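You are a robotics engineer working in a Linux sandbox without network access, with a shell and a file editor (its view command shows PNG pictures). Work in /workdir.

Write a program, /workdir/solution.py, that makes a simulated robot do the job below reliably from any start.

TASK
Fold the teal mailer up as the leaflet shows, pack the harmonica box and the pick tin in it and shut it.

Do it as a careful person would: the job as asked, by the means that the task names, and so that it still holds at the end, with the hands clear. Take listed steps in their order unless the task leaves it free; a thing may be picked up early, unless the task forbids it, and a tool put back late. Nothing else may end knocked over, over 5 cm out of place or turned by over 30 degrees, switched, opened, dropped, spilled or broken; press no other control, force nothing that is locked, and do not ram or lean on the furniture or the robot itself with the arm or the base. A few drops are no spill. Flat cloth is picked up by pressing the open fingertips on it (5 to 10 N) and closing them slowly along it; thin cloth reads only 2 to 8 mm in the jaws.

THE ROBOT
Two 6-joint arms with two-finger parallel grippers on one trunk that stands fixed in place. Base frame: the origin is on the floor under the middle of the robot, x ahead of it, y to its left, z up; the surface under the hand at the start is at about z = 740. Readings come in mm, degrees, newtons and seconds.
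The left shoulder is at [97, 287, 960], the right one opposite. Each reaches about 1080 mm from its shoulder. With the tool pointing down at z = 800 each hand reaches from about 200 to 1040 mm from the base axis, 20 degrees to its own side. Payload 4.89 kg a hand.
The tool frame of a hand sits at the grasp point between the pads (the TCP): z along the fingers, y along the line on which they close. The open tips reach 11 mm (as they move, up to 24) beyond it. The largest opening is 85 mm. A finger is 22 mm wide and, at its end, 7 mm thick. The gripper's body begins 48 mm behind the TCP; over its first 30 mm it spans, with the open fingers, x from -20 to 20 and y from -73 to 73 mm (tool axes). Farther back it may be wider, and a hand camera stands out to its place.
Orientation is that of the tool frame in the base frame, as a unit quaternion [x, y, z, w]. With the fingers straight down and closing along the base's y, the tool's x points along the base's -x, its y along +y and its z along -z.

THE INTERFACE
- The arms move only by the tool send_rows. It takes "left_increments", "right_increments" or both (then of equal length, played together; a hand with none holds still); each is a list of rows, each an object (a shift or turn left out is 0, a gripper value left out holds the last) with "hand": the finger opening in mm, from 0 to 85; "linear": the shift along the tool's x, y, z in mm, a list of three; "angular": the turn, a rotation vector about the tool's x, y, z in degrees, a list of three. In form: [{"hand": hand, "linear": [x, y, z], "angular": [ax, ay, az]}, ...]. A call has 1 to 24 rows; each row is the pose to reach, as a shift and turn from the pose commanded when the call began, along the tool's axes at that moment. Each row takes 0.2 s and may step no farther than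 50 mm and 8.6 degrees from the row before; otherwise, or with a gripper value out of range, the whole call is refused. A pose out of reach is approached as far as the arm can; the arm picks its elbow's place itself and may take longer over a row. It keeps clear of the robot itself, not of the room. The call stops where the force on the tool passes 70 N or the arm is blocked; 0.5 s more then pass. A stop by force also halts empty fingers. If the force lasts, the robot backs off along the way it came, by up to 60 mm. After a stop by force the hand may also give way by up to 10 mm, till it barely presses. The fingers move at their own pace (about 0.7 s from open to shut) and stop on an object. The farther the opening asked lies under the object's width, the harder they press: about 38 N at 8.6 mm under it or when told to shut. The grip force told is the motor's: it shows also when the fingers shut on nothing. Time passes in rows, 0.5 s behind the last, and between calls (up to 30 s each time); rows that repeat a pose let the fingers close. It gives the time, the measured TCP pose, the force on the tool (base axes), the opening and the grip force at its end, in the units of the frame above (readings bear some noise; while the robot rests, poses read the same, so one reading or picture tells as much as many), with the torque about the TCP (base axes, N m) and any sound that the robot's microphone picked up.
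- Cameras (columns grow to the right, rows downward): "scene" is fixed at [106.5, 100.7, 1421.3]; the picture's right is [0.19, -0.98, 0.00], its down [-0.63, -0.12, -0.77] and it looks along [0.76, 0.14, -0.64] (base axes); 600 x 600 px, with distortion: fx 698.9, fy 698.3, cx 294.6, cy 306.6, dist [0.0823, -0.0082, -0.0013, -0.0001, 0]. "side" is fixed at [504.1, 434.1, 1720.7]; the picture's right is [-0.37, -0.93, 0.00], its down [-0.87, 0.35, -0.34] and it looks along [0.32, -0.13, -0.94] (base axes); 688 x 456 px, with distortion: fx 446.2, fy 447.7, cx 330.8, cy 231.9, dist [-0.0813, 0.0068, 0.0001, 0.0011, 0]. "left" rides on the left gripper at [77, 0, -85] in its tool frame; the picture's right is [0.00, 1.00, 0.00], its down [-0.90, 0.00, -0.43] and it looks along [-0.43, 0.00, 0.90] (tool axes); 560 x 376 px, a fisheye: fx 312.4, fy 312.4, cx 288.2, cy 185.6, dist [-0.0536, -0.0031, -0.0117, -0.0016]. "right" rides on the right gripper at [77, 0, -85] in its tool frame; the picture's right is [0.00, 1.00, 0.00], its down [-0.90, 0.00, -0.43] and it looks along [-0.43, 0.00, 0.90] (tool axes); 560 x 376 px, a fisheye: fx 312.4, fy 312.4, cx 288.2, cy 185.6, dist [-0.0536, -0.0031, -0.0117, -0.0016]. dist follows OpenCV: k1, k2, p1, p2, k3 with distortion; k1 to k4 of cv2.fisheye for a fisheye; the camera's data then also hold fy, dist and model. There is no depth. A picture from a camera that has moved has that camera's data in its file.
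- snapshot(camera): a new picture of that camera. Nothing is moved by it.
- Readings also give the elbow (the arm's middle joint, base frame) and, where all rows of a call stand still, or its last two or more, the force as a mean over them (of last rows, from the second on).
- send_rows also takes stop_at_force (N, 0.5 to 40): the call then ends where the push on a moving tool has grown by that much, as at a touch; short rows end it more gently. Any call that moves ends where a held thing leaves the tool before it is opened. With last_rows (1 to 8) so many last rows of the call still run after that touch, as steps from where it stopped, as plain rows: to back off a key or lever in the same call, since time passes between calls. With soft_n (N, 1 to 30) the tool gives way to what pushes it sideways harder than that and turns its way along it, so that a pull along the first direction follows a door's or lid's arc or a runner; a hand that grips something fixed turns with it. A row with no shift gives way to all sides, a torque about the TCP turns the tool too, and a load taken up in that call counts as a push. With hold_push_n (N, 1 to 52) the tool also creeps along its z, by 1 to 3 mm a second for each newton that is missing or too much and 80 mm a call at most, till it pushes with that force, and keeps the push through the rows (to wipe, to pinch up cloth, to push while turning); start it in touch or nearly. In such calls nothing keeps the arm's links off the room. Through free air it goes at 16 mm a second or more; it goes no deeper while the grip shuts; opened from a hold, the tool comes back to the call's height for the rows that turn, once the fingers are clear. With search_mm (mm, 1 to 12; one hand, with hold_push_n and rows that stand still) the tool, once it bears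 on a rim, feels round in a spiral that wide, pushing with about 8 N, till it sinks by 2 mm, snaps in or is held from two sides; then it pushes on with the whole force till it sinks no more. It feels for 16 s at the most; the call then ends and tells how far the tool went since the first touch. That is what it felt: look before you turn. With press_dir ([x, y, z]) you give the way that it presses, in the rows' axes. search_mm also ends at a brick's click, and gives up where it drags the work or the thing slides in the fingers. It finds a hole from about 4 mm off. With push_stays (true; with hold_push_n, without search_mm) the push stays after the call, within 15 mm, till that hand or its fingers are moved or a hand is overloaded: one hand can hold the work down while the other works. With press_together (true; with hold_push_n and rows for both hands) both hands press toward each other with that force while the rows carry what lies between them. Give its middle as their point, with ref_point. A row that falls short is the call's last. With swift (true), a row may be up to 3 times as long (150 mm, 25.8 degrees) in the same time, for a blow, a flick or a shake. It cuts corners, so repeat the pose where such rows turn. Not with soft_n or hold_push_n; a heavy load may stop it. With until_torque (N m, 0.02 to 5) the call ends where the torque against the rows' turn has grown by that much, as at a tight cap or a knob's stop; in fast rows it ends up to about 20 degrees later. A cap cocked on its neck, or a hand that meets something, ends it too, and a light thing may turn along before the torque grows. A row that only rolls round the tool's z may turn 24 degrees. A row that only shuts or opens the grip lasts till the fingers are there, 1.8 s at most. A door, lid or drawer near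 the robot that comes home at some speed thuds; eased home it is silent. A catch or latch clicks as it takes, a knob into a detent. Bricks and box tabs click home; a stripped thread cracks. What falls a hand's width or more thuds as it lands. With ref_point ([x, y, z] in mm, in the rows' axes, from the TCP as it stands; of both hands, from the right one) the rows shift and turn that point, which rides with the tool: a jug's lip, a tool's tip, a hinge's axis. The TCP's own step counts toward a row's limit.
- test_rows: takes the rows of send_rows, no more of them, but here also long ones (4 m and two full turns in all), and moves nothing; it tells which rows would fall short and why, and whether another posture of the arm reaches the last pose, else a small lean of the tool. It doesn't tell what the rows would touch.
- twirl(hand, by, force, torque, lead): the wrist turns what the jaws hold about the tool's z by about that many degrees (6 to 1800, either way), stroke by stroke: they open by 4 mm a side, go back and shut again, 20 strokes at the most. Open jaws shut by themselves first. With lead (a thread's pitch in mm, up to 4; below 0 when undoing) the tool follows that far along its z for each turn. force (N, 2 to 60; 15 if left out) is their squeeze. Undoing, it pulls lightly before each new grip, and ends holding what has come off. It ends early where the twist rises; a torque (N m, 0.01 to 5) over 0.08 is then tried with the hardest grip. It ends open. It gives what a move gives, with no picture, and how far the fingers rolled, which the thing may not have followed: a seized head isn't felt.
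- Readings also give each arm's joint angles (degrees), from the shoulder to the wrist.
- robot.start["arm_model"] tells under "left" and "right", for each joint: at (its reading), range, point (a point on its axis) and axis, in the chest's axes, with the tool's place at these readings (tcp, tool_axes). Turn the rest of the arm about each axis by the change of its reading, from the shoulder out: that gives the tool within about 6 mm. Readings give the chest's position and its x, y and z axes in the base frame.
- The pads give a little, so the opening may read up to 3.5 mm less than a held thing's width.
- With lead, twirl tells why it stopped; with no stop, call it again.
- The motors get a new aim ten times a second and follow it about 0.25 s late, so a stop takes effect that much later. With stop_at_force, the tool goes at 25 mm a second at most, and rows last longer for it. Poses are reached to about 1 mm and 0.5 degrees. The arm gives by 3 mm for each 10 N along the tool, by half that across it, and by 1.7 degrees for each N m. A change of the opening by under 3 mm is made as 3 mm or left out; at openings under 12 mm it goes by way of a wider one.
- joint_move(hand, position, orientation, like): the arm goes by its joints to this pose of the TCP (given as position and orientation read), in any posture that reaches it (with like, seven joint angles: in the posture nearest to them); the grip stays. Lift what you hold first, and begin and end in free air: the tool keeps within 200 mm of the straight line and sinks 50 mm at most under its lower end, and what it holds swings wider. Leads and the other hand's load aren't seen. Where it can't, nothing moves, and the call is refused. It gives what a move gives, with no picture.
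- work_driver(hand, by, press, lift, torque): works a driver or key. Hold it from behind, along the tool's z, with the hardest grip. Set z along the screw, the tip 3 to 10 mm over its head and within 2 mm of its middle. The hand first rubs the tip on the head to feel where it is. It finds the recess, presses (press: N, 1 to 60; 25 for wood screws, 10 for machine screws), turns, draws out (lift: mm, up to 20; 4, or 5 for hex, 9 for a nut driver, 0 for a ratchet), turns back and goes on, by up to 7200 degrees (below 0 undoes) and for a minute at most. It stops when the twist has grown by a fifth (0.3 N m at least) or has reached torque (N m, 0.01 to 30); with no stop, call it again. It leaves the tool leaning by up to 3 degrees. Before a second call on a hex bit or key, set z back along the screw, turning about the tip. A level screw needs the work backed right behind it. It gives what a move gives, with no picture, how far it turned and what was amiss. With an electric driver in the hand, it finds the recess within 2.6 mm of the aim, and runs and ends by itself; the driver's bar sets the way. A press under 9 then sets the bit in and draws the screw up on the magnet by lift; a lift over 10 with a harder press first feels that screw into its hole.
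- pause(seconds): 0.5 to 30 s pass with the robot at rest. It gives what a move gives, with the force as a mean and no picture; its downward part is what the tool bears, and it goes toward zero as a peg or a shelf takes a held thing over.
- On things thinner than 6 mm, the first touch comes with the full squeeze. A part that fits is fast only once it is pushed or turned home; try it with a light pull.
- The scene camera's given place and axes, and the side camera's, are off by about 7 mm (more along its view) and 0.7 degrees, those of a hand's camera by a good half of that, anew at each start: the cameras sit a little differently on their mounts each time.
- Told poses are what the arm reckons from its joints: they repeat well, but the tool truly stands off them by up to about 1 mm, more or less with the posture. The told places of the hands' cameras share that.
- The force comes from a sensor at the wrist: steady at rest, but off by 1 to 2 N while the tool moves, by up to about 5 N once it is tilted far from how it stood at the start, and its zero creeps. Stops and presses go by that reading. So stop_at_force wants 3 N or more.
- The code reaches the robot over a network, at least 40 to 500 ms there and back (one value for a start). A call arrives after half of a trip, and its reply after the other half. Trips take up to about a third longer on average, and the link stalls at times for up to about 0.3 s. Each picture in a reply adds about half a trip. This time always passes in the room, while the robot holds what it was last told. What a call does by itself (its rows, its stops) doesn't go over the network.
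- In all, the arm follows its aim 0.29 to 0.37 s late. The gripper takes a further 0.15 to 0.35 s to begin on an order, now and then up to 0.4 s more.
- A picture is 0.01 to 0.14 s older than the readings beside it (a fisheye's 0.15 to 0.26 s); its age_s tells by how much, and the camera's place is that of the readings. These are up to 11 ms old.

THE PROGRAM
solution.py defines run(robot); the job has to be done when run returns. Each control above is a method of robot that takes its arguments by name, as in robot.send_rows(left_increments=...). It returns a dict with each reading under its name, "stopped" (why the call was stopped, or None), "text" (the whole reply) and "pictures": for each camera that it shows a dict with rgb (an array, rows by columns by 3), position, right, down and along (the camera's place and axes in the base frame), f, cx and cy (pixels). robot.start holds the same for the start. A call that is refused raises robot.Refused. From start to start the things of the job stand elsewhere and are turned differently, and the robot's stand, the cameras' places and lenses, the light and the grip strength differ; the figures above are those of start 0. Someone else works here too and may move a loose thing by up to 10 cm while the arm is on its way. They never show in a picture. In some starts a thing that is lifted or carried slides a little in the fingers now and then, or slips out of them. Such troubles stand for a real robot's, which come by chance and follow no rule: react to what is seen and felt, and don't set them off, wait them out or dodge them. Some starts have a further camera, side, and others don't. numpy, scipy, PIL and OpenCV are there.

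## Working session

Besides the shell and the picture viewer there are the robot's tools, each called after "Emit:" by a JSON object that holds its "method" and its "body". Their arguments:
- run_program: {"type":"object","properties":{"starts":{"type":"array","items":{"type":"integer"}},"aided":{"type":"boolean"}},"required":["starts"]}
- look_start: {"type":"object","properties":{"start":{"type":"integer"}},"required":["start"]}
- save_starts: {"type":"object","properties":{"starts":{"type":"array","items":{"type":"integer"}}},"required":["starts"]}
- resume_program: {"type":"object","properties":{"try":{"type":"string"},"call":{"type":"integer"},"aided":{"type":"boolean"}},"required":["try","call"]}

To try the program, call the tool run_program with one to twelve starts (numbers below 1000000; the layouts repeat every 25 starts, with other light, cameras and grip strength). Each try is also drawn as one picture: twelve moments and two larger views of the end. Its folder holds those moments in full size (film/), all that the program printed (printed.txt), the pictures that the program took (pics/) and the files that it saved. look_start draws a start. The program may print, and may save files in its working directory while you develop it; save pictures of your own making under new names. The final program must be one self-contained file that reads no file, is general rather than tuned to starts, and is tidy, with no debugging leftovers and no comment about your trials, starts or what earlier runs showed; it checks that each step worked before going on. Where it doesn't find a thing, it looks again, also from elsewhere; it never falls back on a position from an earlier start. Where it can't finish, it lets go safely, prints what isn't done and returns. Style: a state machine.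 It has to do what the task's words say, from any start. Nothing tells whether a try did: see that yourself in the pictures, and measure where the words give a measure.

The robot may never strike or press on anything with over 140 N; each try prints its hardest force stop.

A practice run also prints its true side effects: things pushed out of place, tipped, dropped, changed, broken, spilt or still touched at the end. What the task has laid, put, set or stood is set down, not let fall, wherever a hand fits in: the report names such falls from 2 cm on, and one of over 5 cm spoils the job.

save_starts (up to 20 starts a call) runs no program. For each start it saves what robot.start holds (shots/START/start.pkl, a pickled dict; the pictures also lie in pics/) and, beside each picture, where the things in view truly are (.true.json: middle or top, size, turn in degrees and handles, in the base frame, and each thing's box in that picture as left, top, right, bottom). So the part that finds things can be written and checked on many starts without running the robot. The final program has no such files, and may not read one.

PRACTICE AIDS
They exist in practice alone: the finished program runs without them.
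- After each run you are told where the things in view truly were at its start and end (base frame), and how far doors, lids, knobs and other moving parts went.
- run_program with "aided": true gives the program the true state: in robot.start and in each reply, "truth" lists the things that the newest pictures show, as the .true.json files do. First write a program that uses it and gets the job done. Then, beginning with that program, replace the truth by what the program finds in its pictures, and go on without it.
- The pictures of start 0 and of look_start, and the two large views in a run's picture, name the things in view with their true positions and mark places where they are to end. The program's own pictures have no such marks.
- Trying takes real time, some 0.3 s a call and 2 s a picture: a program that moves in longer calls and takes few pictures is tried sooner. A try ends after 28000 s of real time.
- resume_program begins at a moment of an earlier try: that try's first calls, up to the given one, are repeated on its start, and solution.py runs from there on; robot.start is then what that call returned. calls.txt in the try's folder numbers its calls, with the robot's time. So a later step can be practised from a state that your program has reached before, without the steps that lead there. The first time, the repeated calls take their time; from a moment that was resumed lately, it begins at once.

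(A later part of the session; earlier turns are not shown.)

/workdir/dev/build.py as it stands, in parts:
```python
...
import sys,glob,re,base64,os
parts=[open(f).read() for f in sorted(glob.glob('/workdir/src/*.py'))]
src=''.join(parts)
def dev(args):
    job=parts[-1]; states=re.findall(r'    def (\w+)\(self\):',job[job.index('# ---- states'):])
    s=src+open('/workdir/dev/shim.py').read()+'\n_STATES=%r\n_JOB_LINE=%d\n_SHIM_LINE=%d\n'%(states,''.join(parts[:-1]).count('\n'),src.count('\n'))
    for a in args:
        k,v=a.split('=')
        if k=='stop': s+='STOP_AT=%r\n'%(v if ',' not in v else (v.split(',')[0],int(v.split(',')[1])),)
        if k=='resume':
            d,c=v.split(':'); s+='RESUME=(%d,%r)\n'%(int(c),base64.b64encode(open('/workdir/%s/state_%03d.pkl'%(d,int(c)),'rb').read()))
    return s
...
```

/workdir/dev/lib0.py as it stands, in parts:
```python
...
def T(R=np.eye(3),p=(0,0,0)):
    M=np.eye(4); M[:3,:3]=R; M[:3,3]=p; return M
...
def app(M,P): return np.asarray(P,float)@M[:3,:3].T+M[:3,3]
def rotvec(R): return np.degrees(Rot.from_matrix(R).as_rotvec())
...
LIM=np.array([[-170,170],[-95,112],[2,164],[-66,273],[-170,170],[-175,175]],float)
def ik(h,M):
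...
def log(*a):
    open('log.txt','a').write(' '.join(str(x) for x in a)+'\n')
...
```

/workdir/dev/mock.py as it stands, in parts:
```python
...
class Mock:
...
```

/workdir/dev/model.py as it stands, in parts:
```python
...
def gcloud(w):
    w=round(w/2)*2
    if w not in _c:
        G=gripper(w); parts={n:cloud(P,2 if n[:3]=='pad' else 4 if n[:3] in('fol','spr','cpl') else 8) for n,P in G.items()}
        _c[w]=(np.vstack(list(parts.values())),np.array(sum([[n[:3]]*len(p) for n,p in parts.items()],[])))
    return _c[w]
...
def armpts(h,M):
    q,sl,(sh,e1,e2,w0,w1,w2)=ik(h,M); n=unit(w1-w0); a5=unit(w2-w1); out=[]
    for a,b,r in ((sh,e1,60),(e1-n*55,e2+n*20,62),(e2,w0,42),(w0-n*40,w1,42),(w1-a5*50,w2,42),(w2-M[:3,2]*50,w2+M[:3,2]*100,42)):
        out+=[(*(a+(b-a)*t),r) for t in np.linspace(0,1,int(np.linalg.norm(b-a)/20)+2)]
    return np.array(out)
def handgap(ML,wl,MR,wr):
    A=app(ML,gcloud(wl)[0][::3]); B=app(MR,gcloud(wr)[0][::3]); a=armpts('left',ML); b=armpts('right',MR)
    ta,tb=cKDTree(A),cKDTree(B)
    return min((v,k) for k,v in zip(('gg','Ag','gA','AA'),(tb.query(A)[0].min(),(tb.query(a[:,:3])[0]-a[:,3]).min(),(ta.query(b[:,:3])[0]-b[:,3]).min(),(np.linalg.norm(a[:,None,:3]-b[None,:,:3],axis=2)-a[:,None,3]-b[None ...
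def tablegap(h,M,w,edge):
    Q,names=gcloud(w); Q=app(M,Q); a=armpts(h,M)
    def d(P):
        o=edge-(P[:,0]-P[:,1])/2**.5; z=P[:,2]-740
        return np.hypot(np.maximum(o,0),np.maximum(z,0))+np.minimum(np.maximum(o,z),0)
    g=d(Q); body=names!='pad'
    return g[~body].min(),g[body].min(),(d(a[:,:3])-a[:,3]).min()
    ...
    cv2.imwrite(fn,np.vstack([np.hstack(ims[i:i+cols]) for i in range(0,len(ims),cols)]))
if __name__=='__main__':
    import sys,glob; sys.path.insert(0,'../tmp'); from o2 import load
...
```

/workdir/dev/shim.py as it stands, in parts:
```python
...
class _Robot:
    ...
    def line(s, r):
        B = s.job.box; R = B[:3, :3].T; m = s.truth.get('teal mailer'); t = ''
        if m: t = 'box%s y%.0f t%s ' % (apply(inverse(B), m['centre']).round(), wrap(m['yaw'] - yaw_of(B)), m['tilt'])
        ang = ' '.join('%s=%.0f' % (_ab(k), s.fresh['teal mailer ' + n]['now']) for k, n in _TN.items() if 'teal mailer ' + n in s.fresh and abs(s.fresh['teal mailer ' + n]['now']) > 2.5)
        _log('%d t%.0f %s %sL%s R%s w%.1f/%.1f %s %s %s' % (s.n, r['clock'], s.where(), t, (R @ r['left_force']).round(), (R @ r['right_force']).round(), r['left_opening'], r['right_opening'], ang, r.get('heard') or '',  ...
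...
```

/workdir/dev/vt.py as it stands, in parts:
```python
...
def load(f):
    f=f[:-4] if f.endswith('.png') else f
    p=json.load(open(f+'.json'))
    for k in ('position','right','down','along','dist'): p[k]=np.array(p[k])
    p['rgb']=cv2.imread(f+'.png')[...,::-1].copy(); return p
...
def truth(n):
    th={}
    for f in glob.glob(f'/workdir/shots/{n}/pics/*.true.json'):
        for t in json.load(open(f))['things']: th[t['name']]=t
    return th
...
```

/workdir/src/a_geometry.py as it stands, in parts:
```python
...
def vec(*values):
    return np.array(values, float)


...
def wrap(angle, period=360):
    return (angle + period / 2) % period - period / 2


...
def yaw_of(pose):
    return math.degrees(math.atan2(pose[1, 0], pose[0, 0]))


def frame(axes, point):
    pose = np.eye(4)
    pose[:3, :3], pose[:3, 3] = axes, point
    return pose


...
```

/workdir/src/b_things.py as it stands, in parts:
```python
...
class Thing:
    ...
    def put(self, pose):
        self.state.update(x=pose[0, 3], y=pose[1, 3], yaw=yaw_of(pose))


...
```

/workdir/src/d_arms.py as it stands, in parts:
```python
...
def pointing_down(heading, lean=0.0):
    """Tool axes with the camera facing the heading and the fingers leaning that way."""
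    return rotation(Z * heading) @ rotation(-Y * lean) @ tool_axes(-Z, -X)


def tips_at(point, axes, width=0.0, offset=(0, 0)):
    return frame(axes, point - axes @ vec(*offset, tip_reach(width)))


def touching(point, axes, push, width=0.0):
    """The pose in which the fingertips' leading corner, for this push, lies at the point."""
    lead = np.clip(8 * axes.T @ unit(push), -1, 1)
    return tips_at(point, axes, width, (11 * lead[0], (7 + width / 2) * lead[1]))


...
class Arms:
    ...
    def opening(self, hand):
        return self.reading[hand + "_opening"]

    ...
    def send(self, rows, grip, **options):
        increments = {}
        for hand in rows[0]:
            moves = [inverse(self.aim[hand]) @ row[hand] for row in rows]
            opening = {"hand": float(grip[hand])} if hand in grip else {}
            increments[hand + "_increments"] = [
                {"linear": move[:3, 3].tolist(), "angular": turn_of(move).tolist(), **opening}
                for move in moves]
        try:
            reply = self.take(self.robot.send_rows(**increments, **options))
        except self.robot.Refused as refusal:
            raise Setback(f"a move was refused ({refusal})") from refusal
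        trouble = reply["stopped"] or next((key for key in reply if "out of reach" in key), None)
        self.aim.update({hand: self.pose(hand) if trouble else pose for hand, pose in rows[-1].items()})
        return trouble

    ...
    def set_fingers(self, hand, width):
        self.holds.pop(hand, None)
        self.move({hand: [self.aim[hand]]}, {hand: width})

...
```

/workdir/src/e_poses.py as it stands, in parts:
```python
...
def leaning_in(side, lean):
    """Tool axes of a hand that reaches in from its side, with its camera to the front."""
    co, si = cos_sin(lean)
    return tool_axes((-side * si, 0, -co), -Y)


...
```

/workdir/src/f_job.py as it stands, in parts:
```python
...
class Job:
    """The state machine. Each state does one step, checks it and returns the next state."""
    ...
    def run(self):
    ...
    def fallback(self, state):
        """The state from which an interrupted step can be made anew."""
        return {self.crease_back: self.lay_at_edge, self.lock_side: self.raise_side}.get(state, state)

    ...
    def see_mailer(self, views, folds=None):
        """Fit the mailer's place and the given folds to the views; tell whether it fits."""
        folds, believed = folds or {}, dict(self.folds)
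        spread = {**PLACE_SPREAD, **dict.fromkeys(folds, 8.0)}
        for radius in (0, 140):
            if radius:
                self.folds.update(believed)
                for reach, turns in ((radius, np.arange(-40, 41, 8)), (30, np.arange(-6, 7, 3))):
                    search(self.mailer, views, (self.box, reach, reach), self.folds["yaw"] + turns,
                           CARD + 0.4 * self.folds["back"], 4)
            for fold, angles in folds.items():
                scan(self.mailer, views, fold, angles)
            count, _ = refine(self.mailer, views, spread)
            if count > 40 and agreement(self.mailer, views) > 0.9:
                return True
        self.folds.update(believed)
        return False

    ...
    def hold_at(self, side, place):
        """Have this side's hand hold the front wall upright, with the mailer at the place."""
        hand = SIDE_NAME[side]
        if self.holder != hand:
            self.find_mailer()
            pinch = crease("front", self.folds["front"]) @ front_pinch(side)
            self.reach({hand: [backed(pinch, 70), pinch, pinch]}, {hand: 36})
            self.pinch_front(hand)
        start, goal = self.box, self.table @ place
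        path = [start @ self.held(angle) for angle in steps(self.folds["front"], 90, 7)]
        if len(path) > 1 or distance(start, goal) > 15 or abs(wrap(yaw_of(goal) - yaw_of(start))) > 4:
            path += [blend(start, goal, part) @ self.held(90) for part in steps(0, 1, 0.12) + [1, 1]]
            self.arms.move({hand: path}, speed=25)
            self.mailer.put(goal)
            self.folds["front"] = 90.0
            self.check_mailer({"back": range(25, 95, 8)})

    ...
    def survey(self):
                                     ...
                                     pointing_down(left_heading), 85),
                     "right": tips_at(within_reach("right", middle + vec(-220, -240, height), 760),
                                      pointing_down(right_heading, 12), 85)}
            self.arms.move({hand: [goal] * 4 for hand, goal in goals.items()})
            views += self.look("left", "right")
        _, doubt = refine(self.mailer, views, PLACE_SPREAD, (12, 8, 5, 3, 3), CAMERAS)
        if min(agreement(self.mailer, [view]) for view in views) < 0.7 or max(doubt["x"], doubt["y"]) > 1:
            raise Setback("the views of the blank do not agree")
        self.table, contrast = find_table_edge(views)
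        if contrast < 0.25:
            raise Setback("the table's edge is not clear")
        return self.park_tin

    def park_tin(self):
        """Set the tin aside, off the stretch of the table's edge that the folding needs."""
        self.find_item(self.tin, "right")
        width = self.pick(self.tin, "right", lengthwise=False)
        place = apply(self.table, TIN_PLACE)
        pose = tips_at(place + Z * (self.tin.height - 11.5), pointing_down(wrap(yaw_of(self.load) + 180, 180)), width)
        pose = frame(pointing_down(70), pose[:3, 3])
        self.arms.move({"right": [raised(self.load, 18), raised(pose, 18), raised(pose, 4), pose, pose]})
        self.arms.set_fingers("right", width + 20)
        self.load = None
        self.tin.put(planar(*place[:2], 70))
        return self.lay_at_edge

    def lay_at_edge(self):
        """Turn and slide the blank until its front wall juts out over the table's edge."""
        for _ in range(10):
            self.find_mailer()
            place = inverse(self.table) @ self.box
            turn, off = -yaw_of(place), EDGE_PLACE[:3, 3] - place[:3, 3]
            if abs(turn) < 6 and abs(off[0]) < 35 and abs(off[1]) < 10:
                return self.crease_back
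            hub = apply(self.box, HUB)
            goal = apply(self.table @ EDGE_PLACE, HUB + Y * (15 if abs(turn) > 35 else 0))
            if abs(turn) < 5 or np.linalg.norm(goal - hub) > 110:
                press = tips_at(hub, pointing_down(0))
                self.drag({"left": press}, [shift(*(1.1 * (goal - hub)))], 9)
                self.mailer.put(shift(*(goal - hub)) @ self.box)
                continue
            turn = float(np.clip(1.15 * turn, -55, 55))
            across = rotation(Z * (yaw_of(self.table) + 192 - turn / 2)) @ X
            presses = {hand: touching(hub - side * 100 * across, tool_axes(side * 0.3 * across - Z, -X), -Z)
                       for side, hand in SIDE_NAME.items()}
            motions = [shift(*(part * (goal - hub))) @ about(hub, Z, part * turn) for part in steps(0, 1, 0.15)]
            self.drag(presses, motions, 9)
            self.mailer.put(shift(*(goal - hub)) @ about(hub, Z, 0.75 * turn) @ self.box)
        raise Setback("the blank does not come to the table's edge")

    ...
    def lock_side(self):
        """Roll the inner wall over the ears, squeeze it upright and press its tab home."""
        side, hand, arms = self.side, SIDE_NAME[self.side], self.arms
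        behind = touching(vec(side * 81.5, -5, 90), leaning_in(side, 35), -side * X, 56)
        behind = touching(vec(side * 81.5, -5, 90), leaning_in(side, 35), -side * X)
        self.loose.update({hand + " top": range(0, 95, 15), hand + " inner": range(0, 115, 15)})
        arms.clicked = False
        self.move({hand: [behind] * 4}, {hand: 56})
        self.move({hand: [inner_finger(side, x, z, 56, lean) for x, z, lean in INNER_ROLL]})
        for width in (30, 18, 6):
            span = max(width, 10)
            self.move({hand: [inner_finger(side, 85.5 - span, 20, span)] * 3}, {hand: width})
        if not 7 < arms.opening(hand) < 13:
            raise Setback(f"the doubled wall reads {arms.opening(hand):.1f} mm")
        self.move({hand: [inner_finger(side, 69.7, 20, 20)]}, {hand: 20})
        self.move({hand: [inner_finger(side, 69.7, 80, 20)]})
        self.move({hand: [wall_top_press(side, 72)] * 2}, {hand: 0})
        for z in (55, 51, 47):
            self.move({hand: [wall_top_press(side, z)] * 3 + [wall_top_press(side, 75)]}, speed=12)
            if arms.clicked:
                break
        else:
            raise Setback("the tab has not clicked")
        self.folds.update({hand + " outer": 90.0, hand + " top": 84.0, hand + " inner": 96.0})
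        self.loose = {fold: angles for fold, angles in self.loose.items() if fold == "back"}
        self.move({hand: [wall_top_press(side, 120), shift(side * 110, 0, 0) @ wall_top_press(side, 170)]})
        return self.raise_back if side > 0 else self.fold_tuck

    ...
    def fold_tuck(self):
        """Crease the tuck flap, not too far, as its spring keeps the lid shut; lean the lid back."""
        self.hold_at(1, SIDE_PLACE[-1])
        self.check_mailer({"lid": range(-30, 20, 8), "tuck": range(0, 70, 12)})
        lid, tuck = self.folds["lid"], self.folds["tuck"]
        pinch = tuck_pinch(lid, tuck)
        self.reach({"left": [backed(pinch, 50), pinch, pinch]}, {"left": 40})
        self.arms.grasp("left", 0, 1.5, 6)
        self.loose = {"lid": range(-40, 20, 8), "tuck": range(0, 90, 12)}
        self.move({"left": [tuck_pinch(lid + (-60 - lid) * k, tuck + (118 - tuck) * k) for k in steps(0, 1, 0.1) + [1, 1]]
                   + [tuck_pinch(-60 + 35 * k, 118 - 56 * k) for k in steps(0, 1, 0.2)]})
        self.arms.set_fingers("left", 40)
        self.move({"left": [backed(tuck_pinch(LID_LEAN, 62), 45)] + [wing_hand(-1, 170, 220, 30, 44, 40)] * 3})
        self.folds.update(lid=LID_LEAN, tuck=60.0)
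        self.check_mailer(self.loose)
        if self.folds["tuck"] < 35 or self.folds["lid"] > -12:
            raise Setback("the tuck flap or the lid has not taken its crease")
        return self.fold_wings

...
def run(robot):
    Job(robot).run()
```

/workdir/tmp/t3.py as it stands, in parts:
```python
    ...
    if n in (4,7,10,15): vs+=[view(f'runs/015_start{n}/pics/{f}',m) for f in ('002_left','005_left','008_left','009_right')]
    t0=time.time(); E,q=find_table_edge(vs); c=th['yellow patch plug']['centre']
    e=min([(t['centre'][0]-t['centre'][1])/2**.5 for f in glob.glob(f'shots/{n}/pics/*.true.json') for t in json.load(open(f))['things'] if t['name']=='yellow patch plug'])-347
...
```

View /workdir/start0/pics/000_scene.png

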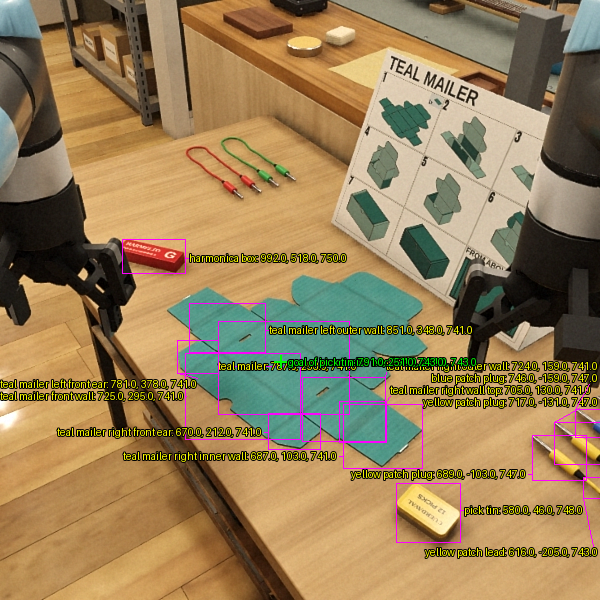

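```bash
cd /workdir; python3 - <<'E'
import re
p='src/f_job.py'; s=open(p).read()
s=s.replace("""        behind = touching(vec(side * 81.5, -5, 90), leaning_in(side, 35), -side * X, 56)
""","")
s=s.replace("""        pose = tips_at(place + Z * (self.tin.height - 11.5), pointing_down(wrap(yaw_of(self.load) + 180, 180)), width)
        pose = frame(pointing_down(70), pose[:3, 3])
""","""        pose = tips_at(place + Z * (self.tin.height - 11.5), pointing_down(70), width)
""")
open(p,'w').write(s)
E
cat > dev/mk.py <<'E'
"""mk.py START [v] : kinematic mock of the whole job with stubbed vision"""
import sys,os,glob,json,pickle,traceback
sys.path.insert(0,'/workdir/dev')
import model as MD, lib0, mock
import numpy as np
parts=[open(f).read() for f in sorted(glob.glob('/workdir/src/*.py'))]
JL=''.join(parts[:-1]).count('\n')
def simulate(n,hook=None):
    g={}; exec(compile(''.join(parts),'SRC','exec'),g)
    th={}
    for f in glob.glob(f'/workdir/shots/{n}/pics/*.true.json'):
        for t in json.load(open(f))['things']: th[t['name']]=t
    edge=round((th['yellow patch plug']['centre'][0]-th['yellow patch plug']['centre'][1])/2**.5-347) if 'yellow patch plug' in th else 164
    edge=min((113,164,213),key=lambda e:abs(e-edge))
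    m=mock.Mock(n); Job=g['Job']; tags=[]
    send=m.send_rows
    def send_rows(**kw):
        fs=[f for f in traceback.extract_stack() if f.filename=='SRC' and f.lineno>JL and f.name not in('run','move','reach')]
        i0=len(m.log); r=send(**kw); r['stopped']=None
        for h in lib0.HANDS:
            if h+'_increments' in kw:
                prev=np.zeros(3); pr=np.eye(3)
                for row in kw[h+'_increments']:
                    R=g['rotation'](row['angular']); assert np.linalg.norm(row['linear']-prev)<=50 and np.linalg.norm(lib0.rotvec(pr.T@R))<=8.6
                    prev=np.array(row['linear']); pr=R
        names=[f.name for f in fs]
        for h in lib0.HANDS:
            if r[h+'_opening']<7: r[h+'_opening']=9.3 if 'lock_side' in names and h==g['SIDE_NAME'][job.side] else 6.6 if 'fold_wings' in names else 3.
        r['heard']='click'
        tags.append(('>'.join('%s:%d'%(f.name,f.lineno-JL) for f in fs[-2:]),i0,len(m.log),dict(job.folds),r['clock']))
        return r
    m.send_rows=send_rows
    def grasp(s,hand,width,least,most):
        s.set_fingers(hand,width)
        if width>0: m.w[hand]=width+4.5
    g['Arms'].grasp=grasp
    Job.look=lambda s,*c:[None]*len(c or 'abc')
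    Job.see_mailer=lambda s,*a,**k:True
    def see_item(s,item,*a,**k):
        if not hasattr(item,'seen'):
            t=th[item.name]; item.state.update(x=t['centre'][0],y=t['centre'][1],yaw=t['yaw']); item.seen=1
        return True
    Job.see_item=see_item
    drag=Job.drag
    def dr(s,presses,motions,*a,**k):
        drag(s,presses,motions,*a,**k)
        if 'harm' in traceback.extract_stack()[-2].name: s.harmonica.put(motions[-1]@s.harmonica.pose())
    Job.drag=dr
    def search(thing,*a,**k):
        t=th['teal mailer']; thing.state.update(x=t['centre'][0],y=t['centre'][1],yaw=t['yaw'])
    g['search']=search; g['refine']=lambda *a,**k:(999,dict(x=0,y=0)); g['agreement']=lambda *a,**k:1.
    g['find_table_edge']=lambda v:(g['planar'](0,0,-135,740)@g['shift'](0,edge,0),1.)
    job=Job(m)
    if hook: hook(g,job,m)
    job.run()
    return g,m,tags,edge,th
def leaf(h,M,w,edge):
    Q=lib0.app(M,MD.gcloud(w)[0][::5]); a=MD.armpts(h,M); P=np.vstack([np.c_[Q,np.zeros(len(Q))],a])
    u=(P[:,0]+P[:,1])/2**.5; v=(P[:,0]-P[:,1])/2**.5-edge; z=P[:,2]-740
    d=np.sqrt(np.maximum(330+.25*z-v,0)**2+np.maximum(np.maximum(570-u,u-1040),0)**2+np.maximum(z-330,0)**2)-P[:,3]
    return d.min()
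def report(n,verbose,hook=None,only=None):
    g,m,tags,edge,th=simulate(n,hook); H=lib0.HANDS
    print('start',n,'edge',edge,'clock %.0f calls %d'%(m.st['clock'],m.calls))
    for tag,i0,i1,folds,clock in tags:
        if only and not any(o in tag for o in only): continue
        L=m.log[i0:i1]; S=L[::3]+L[-1:]
        hg=min(MD.handgap(P['left'],w['left'],P['right'],w['right']) if g['distance'](P['left'],P['right'])<520 else (200,'far') for P,w in S)
        K={h:[lib0.ik(h,P[h]) for P,w in m.log[max(0,i0-1):i1]] for h in H}
        q={h:np.array([k[0] for k in K[h]]) for h in H}; sl={h:min(k[1] for k in K[h]) for h in H}
        mv={h:np.abs(np.diff(q[h],axis=0)).max() if len(q[h])>1 else 0 for h in H}
        tg={h:np.array([MD.tablegap(h,P[h],w[h],edge) for P,w in S]).min(0) if mv[h]>0 else np.ones(3)*99 for h in H}
        lf={h:min(leaf(h,P[h],w[h],edge) for P,w in S) if mv[h]>0 else 999 for h in H}
        mg={h:np.minimum(q[h]-lib0.LIM[:,0],lib0.LIM[:,1]-q[h]).min(0) for h in H}
        bad=[]
        if hg[0]<15: bad.append('HANDS %.0f%s'%hg)
        for h in H:
            if sl[h]<8: bad.append('%s REACH %.0f'%(h,sl[h]))
            if mg[h].min()<4: bad.append('%s LIMIT j%d %.0f'%(h,mg[h].argmin(),mg[h].min()))
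            if mv[h]>22: bad.append('%s JUMP %.0f'%(h,mv[h]))
            if min(tg[h][1:])<5 or tg[h][0]<-7: bad.append('%s TABLE %s'%(h,tg[h].round()))
            if lf[h]<15: bad.append('%s LEAF %.0f'%(h,lf[h]))
            if np.abs(q[h][:,4]).min()<12 or np.abs(q[h][:,4]).max()>168: bad.append('%s SING'%h)
        if verbose or bad: print('%-42s t%3.0f n%2d h%4.0f'%(tag,clock,i1-i0,hg[0]),*([q[h][-1].round().astype(int) for h in H] if verbose else []),' '.join(bad))
if __name__=='__main__':
    only=[a[5:] for a in sys.argv if a.startswith('only=')]
    for n in sys.argv[1].split(','): report(int(n),'v' in sys.argv,only=only[0].split(',') if only else None)
E
time python3 dev/mk.py 2 v
```

```text
The mailer is packed and shut.
start 2 edge 213 clock 297 calls 113
survey:246                                 t  4 n13 h 185 [ -1  37  64 101  90  49] [ 33  26  85 123  93  13] 
survey:246                                 t  8 n18 h 194 [ -1  36  55  90  90 -71] [ 28  25  74 104  79 -61] 
pick:204>approach:188                      t 12 n16 h 134 [ -1  36  55  90  90 -71] [ 33  41  77 118  90  10] 
park_tin:259>pick:206                      t 14 n 7 h 187 [ -1  36  55  90  90 -71] [ 33  47  80 127  90  10] 
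park_tin:259>pick:207                      t 16 n 1 h 190 [ -1  36  55  90  90 -71] [ 33  47  80 127  90  10] 
park_tin:262                               t 18 n10 h 188 [ -1  36  55  90  90 -71] [ 20  29 117 145  90 -50] 
park_tin:263                               t 20 n 1 h 200 [ -1  36  55  90  90 -71] [ 20  29 117 145  90 -50] 
find_mailer:89>hover:64                    t 24 n18 h 200 [-14  37  60  97  90 -14] [26 41 54 95 90 26] 
lay_at_edge:280>drag:213                   t 27 n 8 h 158 [ -3  44  81 125  90  -3] [26 41 54 95 90 26] 
lay_at_edge:280>drag:221                   t 32 n21 h  70 [ 11  29 112 141  90  11] [26 41 54 95 90 26] 
find_mailer:89>hover:64                    t 35 n12 h  66 [ -6  12  96 109  90  -6] [ 26  31  70 101  90  26] 
lay_at_edge:288>drag:213                   t 37 n 8 h 117 [ -5  31 103 124  76  -8] [ 34  39  96 150  82  36] 
lay_at_edge:288>drag:221                   t 41 n14 h 117 [ -5  34 101 126  76  -7] [ 35  41  97 153  83  37] 
find_mailer:89>hover:64                    t 44 n12 h  97 [ -5  12  97 109  90  -5] [ 26  31  70 101  90  26] 
crease_back:297                            t 49 n20 h 171 [-42  52 115  77  26 -90] [ 22  39  96 157  49 -59] 
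crease_back:303                            t 51 n 4 h 162 [-35  52 116  78  19 -90] [ 22  48  96 166  49 -59] 
crease_back:304>pinch_front:143            t 52 n 1 h 164 [-35  52 116  78  19 -90] [ 22  48  96 166  49 -59] 
crease_back:310                            t 54 n 4 h 160 [-35  52 116  78  19 -90] [ 22  52  96 169  49 -59] 
crease_back:311                            t 60 n24 h  94 [-15  22 115 122  50  16] [ 22  52  96 169  49 -59] 
crease_back:313                            t 62 n 8 h 144 [-15  22 115 122  50  16] [ 13  13 129 157  46 -70] 
crease_back:314                            t 65 n11 h 278 [-35  52 116  78  19 -90] [ 13  13 129 157  46 -70] 
fold_ears:325>hold_at:159                  t 71 n24 h 235 [ -8  29 117 145  60  89] [ 13  13 129 157  46 -70] 
fold_ears:333                              t 75 n15 h 151 [ -8  29 117 145  60  89] [ 12  48 100 156  32   9] 
fold_ears:336                              t 79 n17 h  86 [ -8  29 117 145  60  89] [  7  50  96 146  32   0] 
fold_ears:336                              t 84 n18 h 128 [ -8  29 117 145  60  89] [  7  61  64 107  32   0] right TABLE [ 0. -3. 51.] right LEAF -22
raise_side:355                             t 86 n 8 h 234 [ -8  44 139 225  59  89] [  5  42  94 133  40  -4] 
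raise_side:356                             t 90 n13 h 131 [ -8  35 136 200  59  89] [ 21  44  81 135  56  16] 
raise_side:361                             t 92 n 6 h  93 [ -8  29 117 145  60  89] [ 21  44  81 135  56  16] 
lock_side:375                              t 93 n 4 h  78 [ -8  29 117 145  60  89] [ 20  46  80 135  56  16] 
lock_side:376                              t 96 n 9 h  31 [ -8  29 117 145  60  89] [ 32  56  60 116  90  25] 
lock_side:379                              t 98 n 3 h  40 [ -8  29 117 145  60  89] [ 32  56  59 116  90  25] 
lock_side:379                              t 99 n 3 h  46 [ -8  29 117 145  60  89] [ 32  56  60 116  90  25] 
lock_side:379                              t101 n 3 h  50 [ -8  29 117 145  60  89] [ 32  56  61 116  90  25] 
lock_side:382                              t102 n 1 h  49 [ -8  29 117 145  60  89] [ 32  56  61 116  90  25] 
lock_side:383                              t103 n 2 h  25 [ -8  29 117 145  60  89] [ 32  52  58 110  90  25] 
lock_side:384                              t105 n 4 h  29 [ -8  29 117 145  60  89] [ 30  46  77 140  85  26] 
lock_side:386                              t107 n 6 h  32 [ -8  29 117 145  60  89] [ 30  46  77 140  85  26] 
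lock_side:393                              t108 n 4 h  48 [ -8  29 117 145  60  89] [ 22  33  84 133  83  17] 
raise_back:398>hold_at:159                 t112 n12 h 168 [ -6  34 100 111  70  40] [ 22  33  84 133  83  17] 
raise_back:400                             t116 n15 h 185 [ -6  34 100 111  70  40] [  6  55  90 169  28  43] 
raise_back:401                             t121 n22 h  65 [ -6  34 100 111  70  40] [  4  32 120 173  27  39] 
change_hands:412                           t123 n 7 h 206 [ -6  34 100 111  70  40] [ 36   9 115 143  85  77] 
change_hands:413>hold_at:159               t126 n12 h 157 [  2  30 116 152  60 101] [ 36   9 115 143  85  77] 
change_hands:415                           t132 n22 h  45 [  2  30 116 152  60 101] [ 21  41  94 142  64 -74] 
change_hands:416>pinch_front:143           t133 n 1 h  45 [  2  30 116 152  60 101] [ 21  41  94 142  64 -74] 
change_hands:417                           t134 n 1 h  45 [  2  30 116 152  60 101] [ 21  41  94 142  64 -74] 
change_hands:418                           t135 n 2 h  74 [ -2  22 117 142  60  96] [ 21  41  94 142  64 -74] 
fold_ears:333                              t140 n17 h 102 [-19  31 127 140  34 -21] [ 21  41  94 142  64 -74] 
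fold_ears:336                              t144 n17 h  79 [-24  36 120 131  36 -30] [ 21  41  94 142  64 -74] 
fold_ears:336                              t149 n20 h  94 [-22  40 109 127  35 -27] [ 21  41  94 142  64 -74] 
raise_side:355                             t150 n 2 h 226 [-26  27 117 123  44 -28] [ 21  41  94 142  64 -74] 
raise_side:356                             t153 n12 h 116 [ -5  25 114 140  55   2] [ 21  41  94 142  64 -74] 
raise_side:361                             t155 n 3 h 116 [ -5  25 114 140  55   2] [ 21  41  94 142  64 -74] 
lock_side:375                              t157 n 4 h 100 [ -5  27 113 141  55   2] [ 21  41  94 142  64 -74] 
lock_side:376                              t159 n 9 h  41 [ 10  34 102 137  90  17] [ 21  41  94 142  64 -74] 
lock_side:379                              t161 n 3 h  49 [ 11  35 102 136  90  18] [ 21  41  94 142  64 -74] 
lock_side:379                              t162 n 3 h  54 [ 11  34 102 136  90  18] [ 21  41  94 142  64 -74] 
lock_side:379                              t164 n 3 h  58 [ 10  34 102 137  90  17] [ 21  41  94 142  64 -74] 
lock_side:382                              t165 n 1 h  57 [ 10  34 102 137  90  17] [ 21  41  94 142  64 -74] 
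lock_side:383                              t166 n 2 h  50 [ 10  29 100 129  90  17] [ 21  41  94 142  64 -74] 
lock_side:384                              t168 n 4 h  59 [  8  26 114 156  83  17] [ 21  41  94 142  64 -74] 
lock_side:386                              t170 n 6 h  63 [  8  26 114 156  83  17] [ 21  41  94 142  64 -74] 
lock_side:393                              t172 n 4 h  85 [ -4  11 116 141  80   5] [ 21  41  94 142  64 -74] 
fold_tuck:429                              t176 n18 h  80 [ 13  30  80 110  90 -70] [ 21  41  94 142  64 -74] 
fold_tuck:430                              t177 n 1 h  92 [ 13  30  80 110  90 -70] [ 21  41  94 142  64 -74] 
fold_tuck:432                              t182 n17 h  26 [ 18  27 107 168 105 -69] [ 21  41  94 142  64 -74] 
fold_tuck:434                              t183 n 1 h  61 [ 18  27 107 168 105 -69] [ 21  41  94 142  64 -74] 
fold_tuck:435                              t186 n13 h  68 [-14  38  68  77  53 -98] [ 21  41  94 142  64 -74] 
fold_wings:457>roll_wing:446               t190 n15 h 100 [ -9  43  92 107  31 -93] [ 21  41  94 142  64 -74] 
fold_wings:457>roll_wing:448               t192 n 4 h 108 [ -9  43  92 107  31 -94] [ 21  41  94 142  64 -74] 
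fold_wings:458                             t193 n 1 h 101 [ -9  43  92 107  31 -94] [ 21  41  94 142  64 -74] 
fold_wings:460                             t195 n 7 h 109 [ -9  43  92 107  31 -94] [  4  50  53  75  46 -94] 
fold_wings:461>roll_wing:446               t199 n15 h  85 [ -9  43  92 107  31 -94] [ 10  55  69 103  29 -85] right LEAF 3
fold_wings:461>roll_wing:448               t201 n 4 h  83 [ -9  43  92 107  31 -94] [  9  55  69 103  29 -85] right LEAF 7
fold_wings:464                             t202 n 2 h  84 [ -9  42  93 107  31 -94] [  9  54  70 103  29 -85] right LEAF 12
fold_wings:464                             t204 n 7 h  94 [ -17   38   91   91   35 -106] [  3  50  69  88  32 -98] 
fold_wings:466                             t206 n 4 h 296 [-13  38  65  75  63 -96] [  6  57  31  62  61 -92] 
find_mailer:89>hover:64                    t210 n16 h 183 [  3  24  81 105  90   3] [ 17  33  67 100  90  17] 
pick:204>approach:188                      t214 n12 h 183 [  3  24  81 105  90   3] [ 20  19 113 133  90  40] 
pack:477>pick:206                          t216 n 7 h 300 [  3  24  81 105  90   3] [ 20  29 117 146  90  40] 
pack:477>pick:207                          t217 n 1 h 304 [  3  24  81 105  90   3] [ 20  29 117 146  90  40] 
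pack_tin:504>pack:489                      t221 n18 h  53 [  3  24  81 105  90   3] [ 32  52  70 122  90  25] 
pack_tin:504>pack:492                      t223 n 5 h  53 [  3  24  81 105  90   3] [ 32  53  70 123  90  25] 
pack_tin:504>pack:494                      t224 n 1 h  53 [  3  24  81 105  90   3] [ 32  53  70 123  90  25] 
pack_tin:504>pack:495                      t227 n 8 h  53 [  3  24  81 105  90   3] [ 34  37  79 129  96  27] 
pack_tin:504>pack:500                      t228 n 3 h  81 [  3  24  81 105  90   3] [ 36  30  78 120  97  28] 
fetch_harmonica:520>approach:188           t233 n16 h  82 [-15  64  46 146  85  -7] [ 36  30  78 120  97  28] 
fetch_harmonica:522>drag:213               t234 n 3 h 200 [-15  68  47 150  85  -7] [ 36  30  78 120  97  28] 
fetch_harmonica:522>drag:221               t239 n20 h 166 [ -6  49  90 175  90   0] [ 36  30  78 120  97  28] 
fetch_harmonica:523                        t241 n 5 h 144 [ -6  38  94 167  90   0] [ 36  30  78 120  97  28] 
pack_harmonica:528>hover:64                t244 n 9 h 138 [ -6  38  94 167  90   0] [ 18  30  72 102  90  18] 
pick:204>approach:188                      t246 n 9 h 313 [ -6  51  57 108  90   3] [ 18  30  72 102  90  18] 
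pack:477>pick:206                          t249 n 7 h 200 [ -6  56  61 117  90   3] [ 18  30  72 102  90  18] 
pack:477>pick:207                          t250 n 1 h 200 [ -6  56  61 117  90   3] [ 18  30  72 102  90  18] 
pack_harmonica:529>pack:489                t255 n24 h  67 [ 17  37  94 131  90 -66] [ 18  30  72 102  90  18] 
pack_harmonica:529>pack:489                t256 n 1 h  67 [ 17  37  94 131  90 -66] [ 18  30  72 102  90  18] 
pack_harmonica:529>pack:492                t260 n13 h  67 [ 17  39  95 134  90 -66] [ 18  30  72 102  90  18] 
pack_harmonica:529>pack:494                t261 n 1 h  67 [ 17  39  95 134  90 -66] [ 18  30  72 102  90  18] 
pack_harmonica:529>pack:495                t263 n 7 h  67 [ 20  23 101 137  96 -63] [ 18  30  72 102  90  18] 
pack_harmonica:529>pack:500                t265 n 3 h  74 [ 22  15  99 126  97 -62] [ 18  30  72 102  90  18] 
find_mailer:89>hover:64                    t269 n15 h  90 [  3  24  81 105  90   3] [ 17  33  67 100  90  17] 
shut_lid:537                               t273 n19 h  62 [ 12  52  42  69  82 -73] [ 18  40  86 131  71 -78] 
shut_lid:539                               t275 n 4 h  57 [ 12  49  56  81  82 -72] [ 18  42  87 133  71 -78] 
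shut_lid:540                               t278 n 9 h  40 [ 14  42  68  82  80 -72] [ 18  42  87 133  71 -78] 
shut_lid:541                               t279 n 2 h  43 [ 13  45  63  78  79 -73] [ 18  42  87 133  71 -78] 
shut_lid:544                               t281 n 4 h  39 [ 16  33  86 112  87 -67] [ 18  42  87 133  71 -78] 
shut_lid:544                               t282 n 3 h  39 [ 18  29  96 130  92 -65] [ 18  42  87 133  71 -78] 
shut_lid:544                               t284 n 3 h  39 [ 20  28 104 148  98 -64] [ 18  42  87 133  71 -78] 
shut_lid:545                               t286 n 6 h  41 [ 26  35 117 187 111 -64] [ 18  42  87 133  71 -78] 
shut_lid:546                               t288 n 4 h  47 [ 22  29 110 156 100 -62] [ 18  42  87 133  71 -78] 
shut_lid:548                               t290 n10 h  28 [ 18  29  97 126  90 -65] [ 18  42  87 133  71 -78] 
shut_lid:550                               t292 n 2 h  28 [ 18  29  97 126  90 -65] [ 18  38  85 127  71 -78] 
find_mailer:89>hover:64                    t297 n20 h  28 [  3  24  81 105  90   3] [ 17  33  67 100  90  17] 
real	0m10.783s
user	0m10.689s
sys	0m0.112s
```

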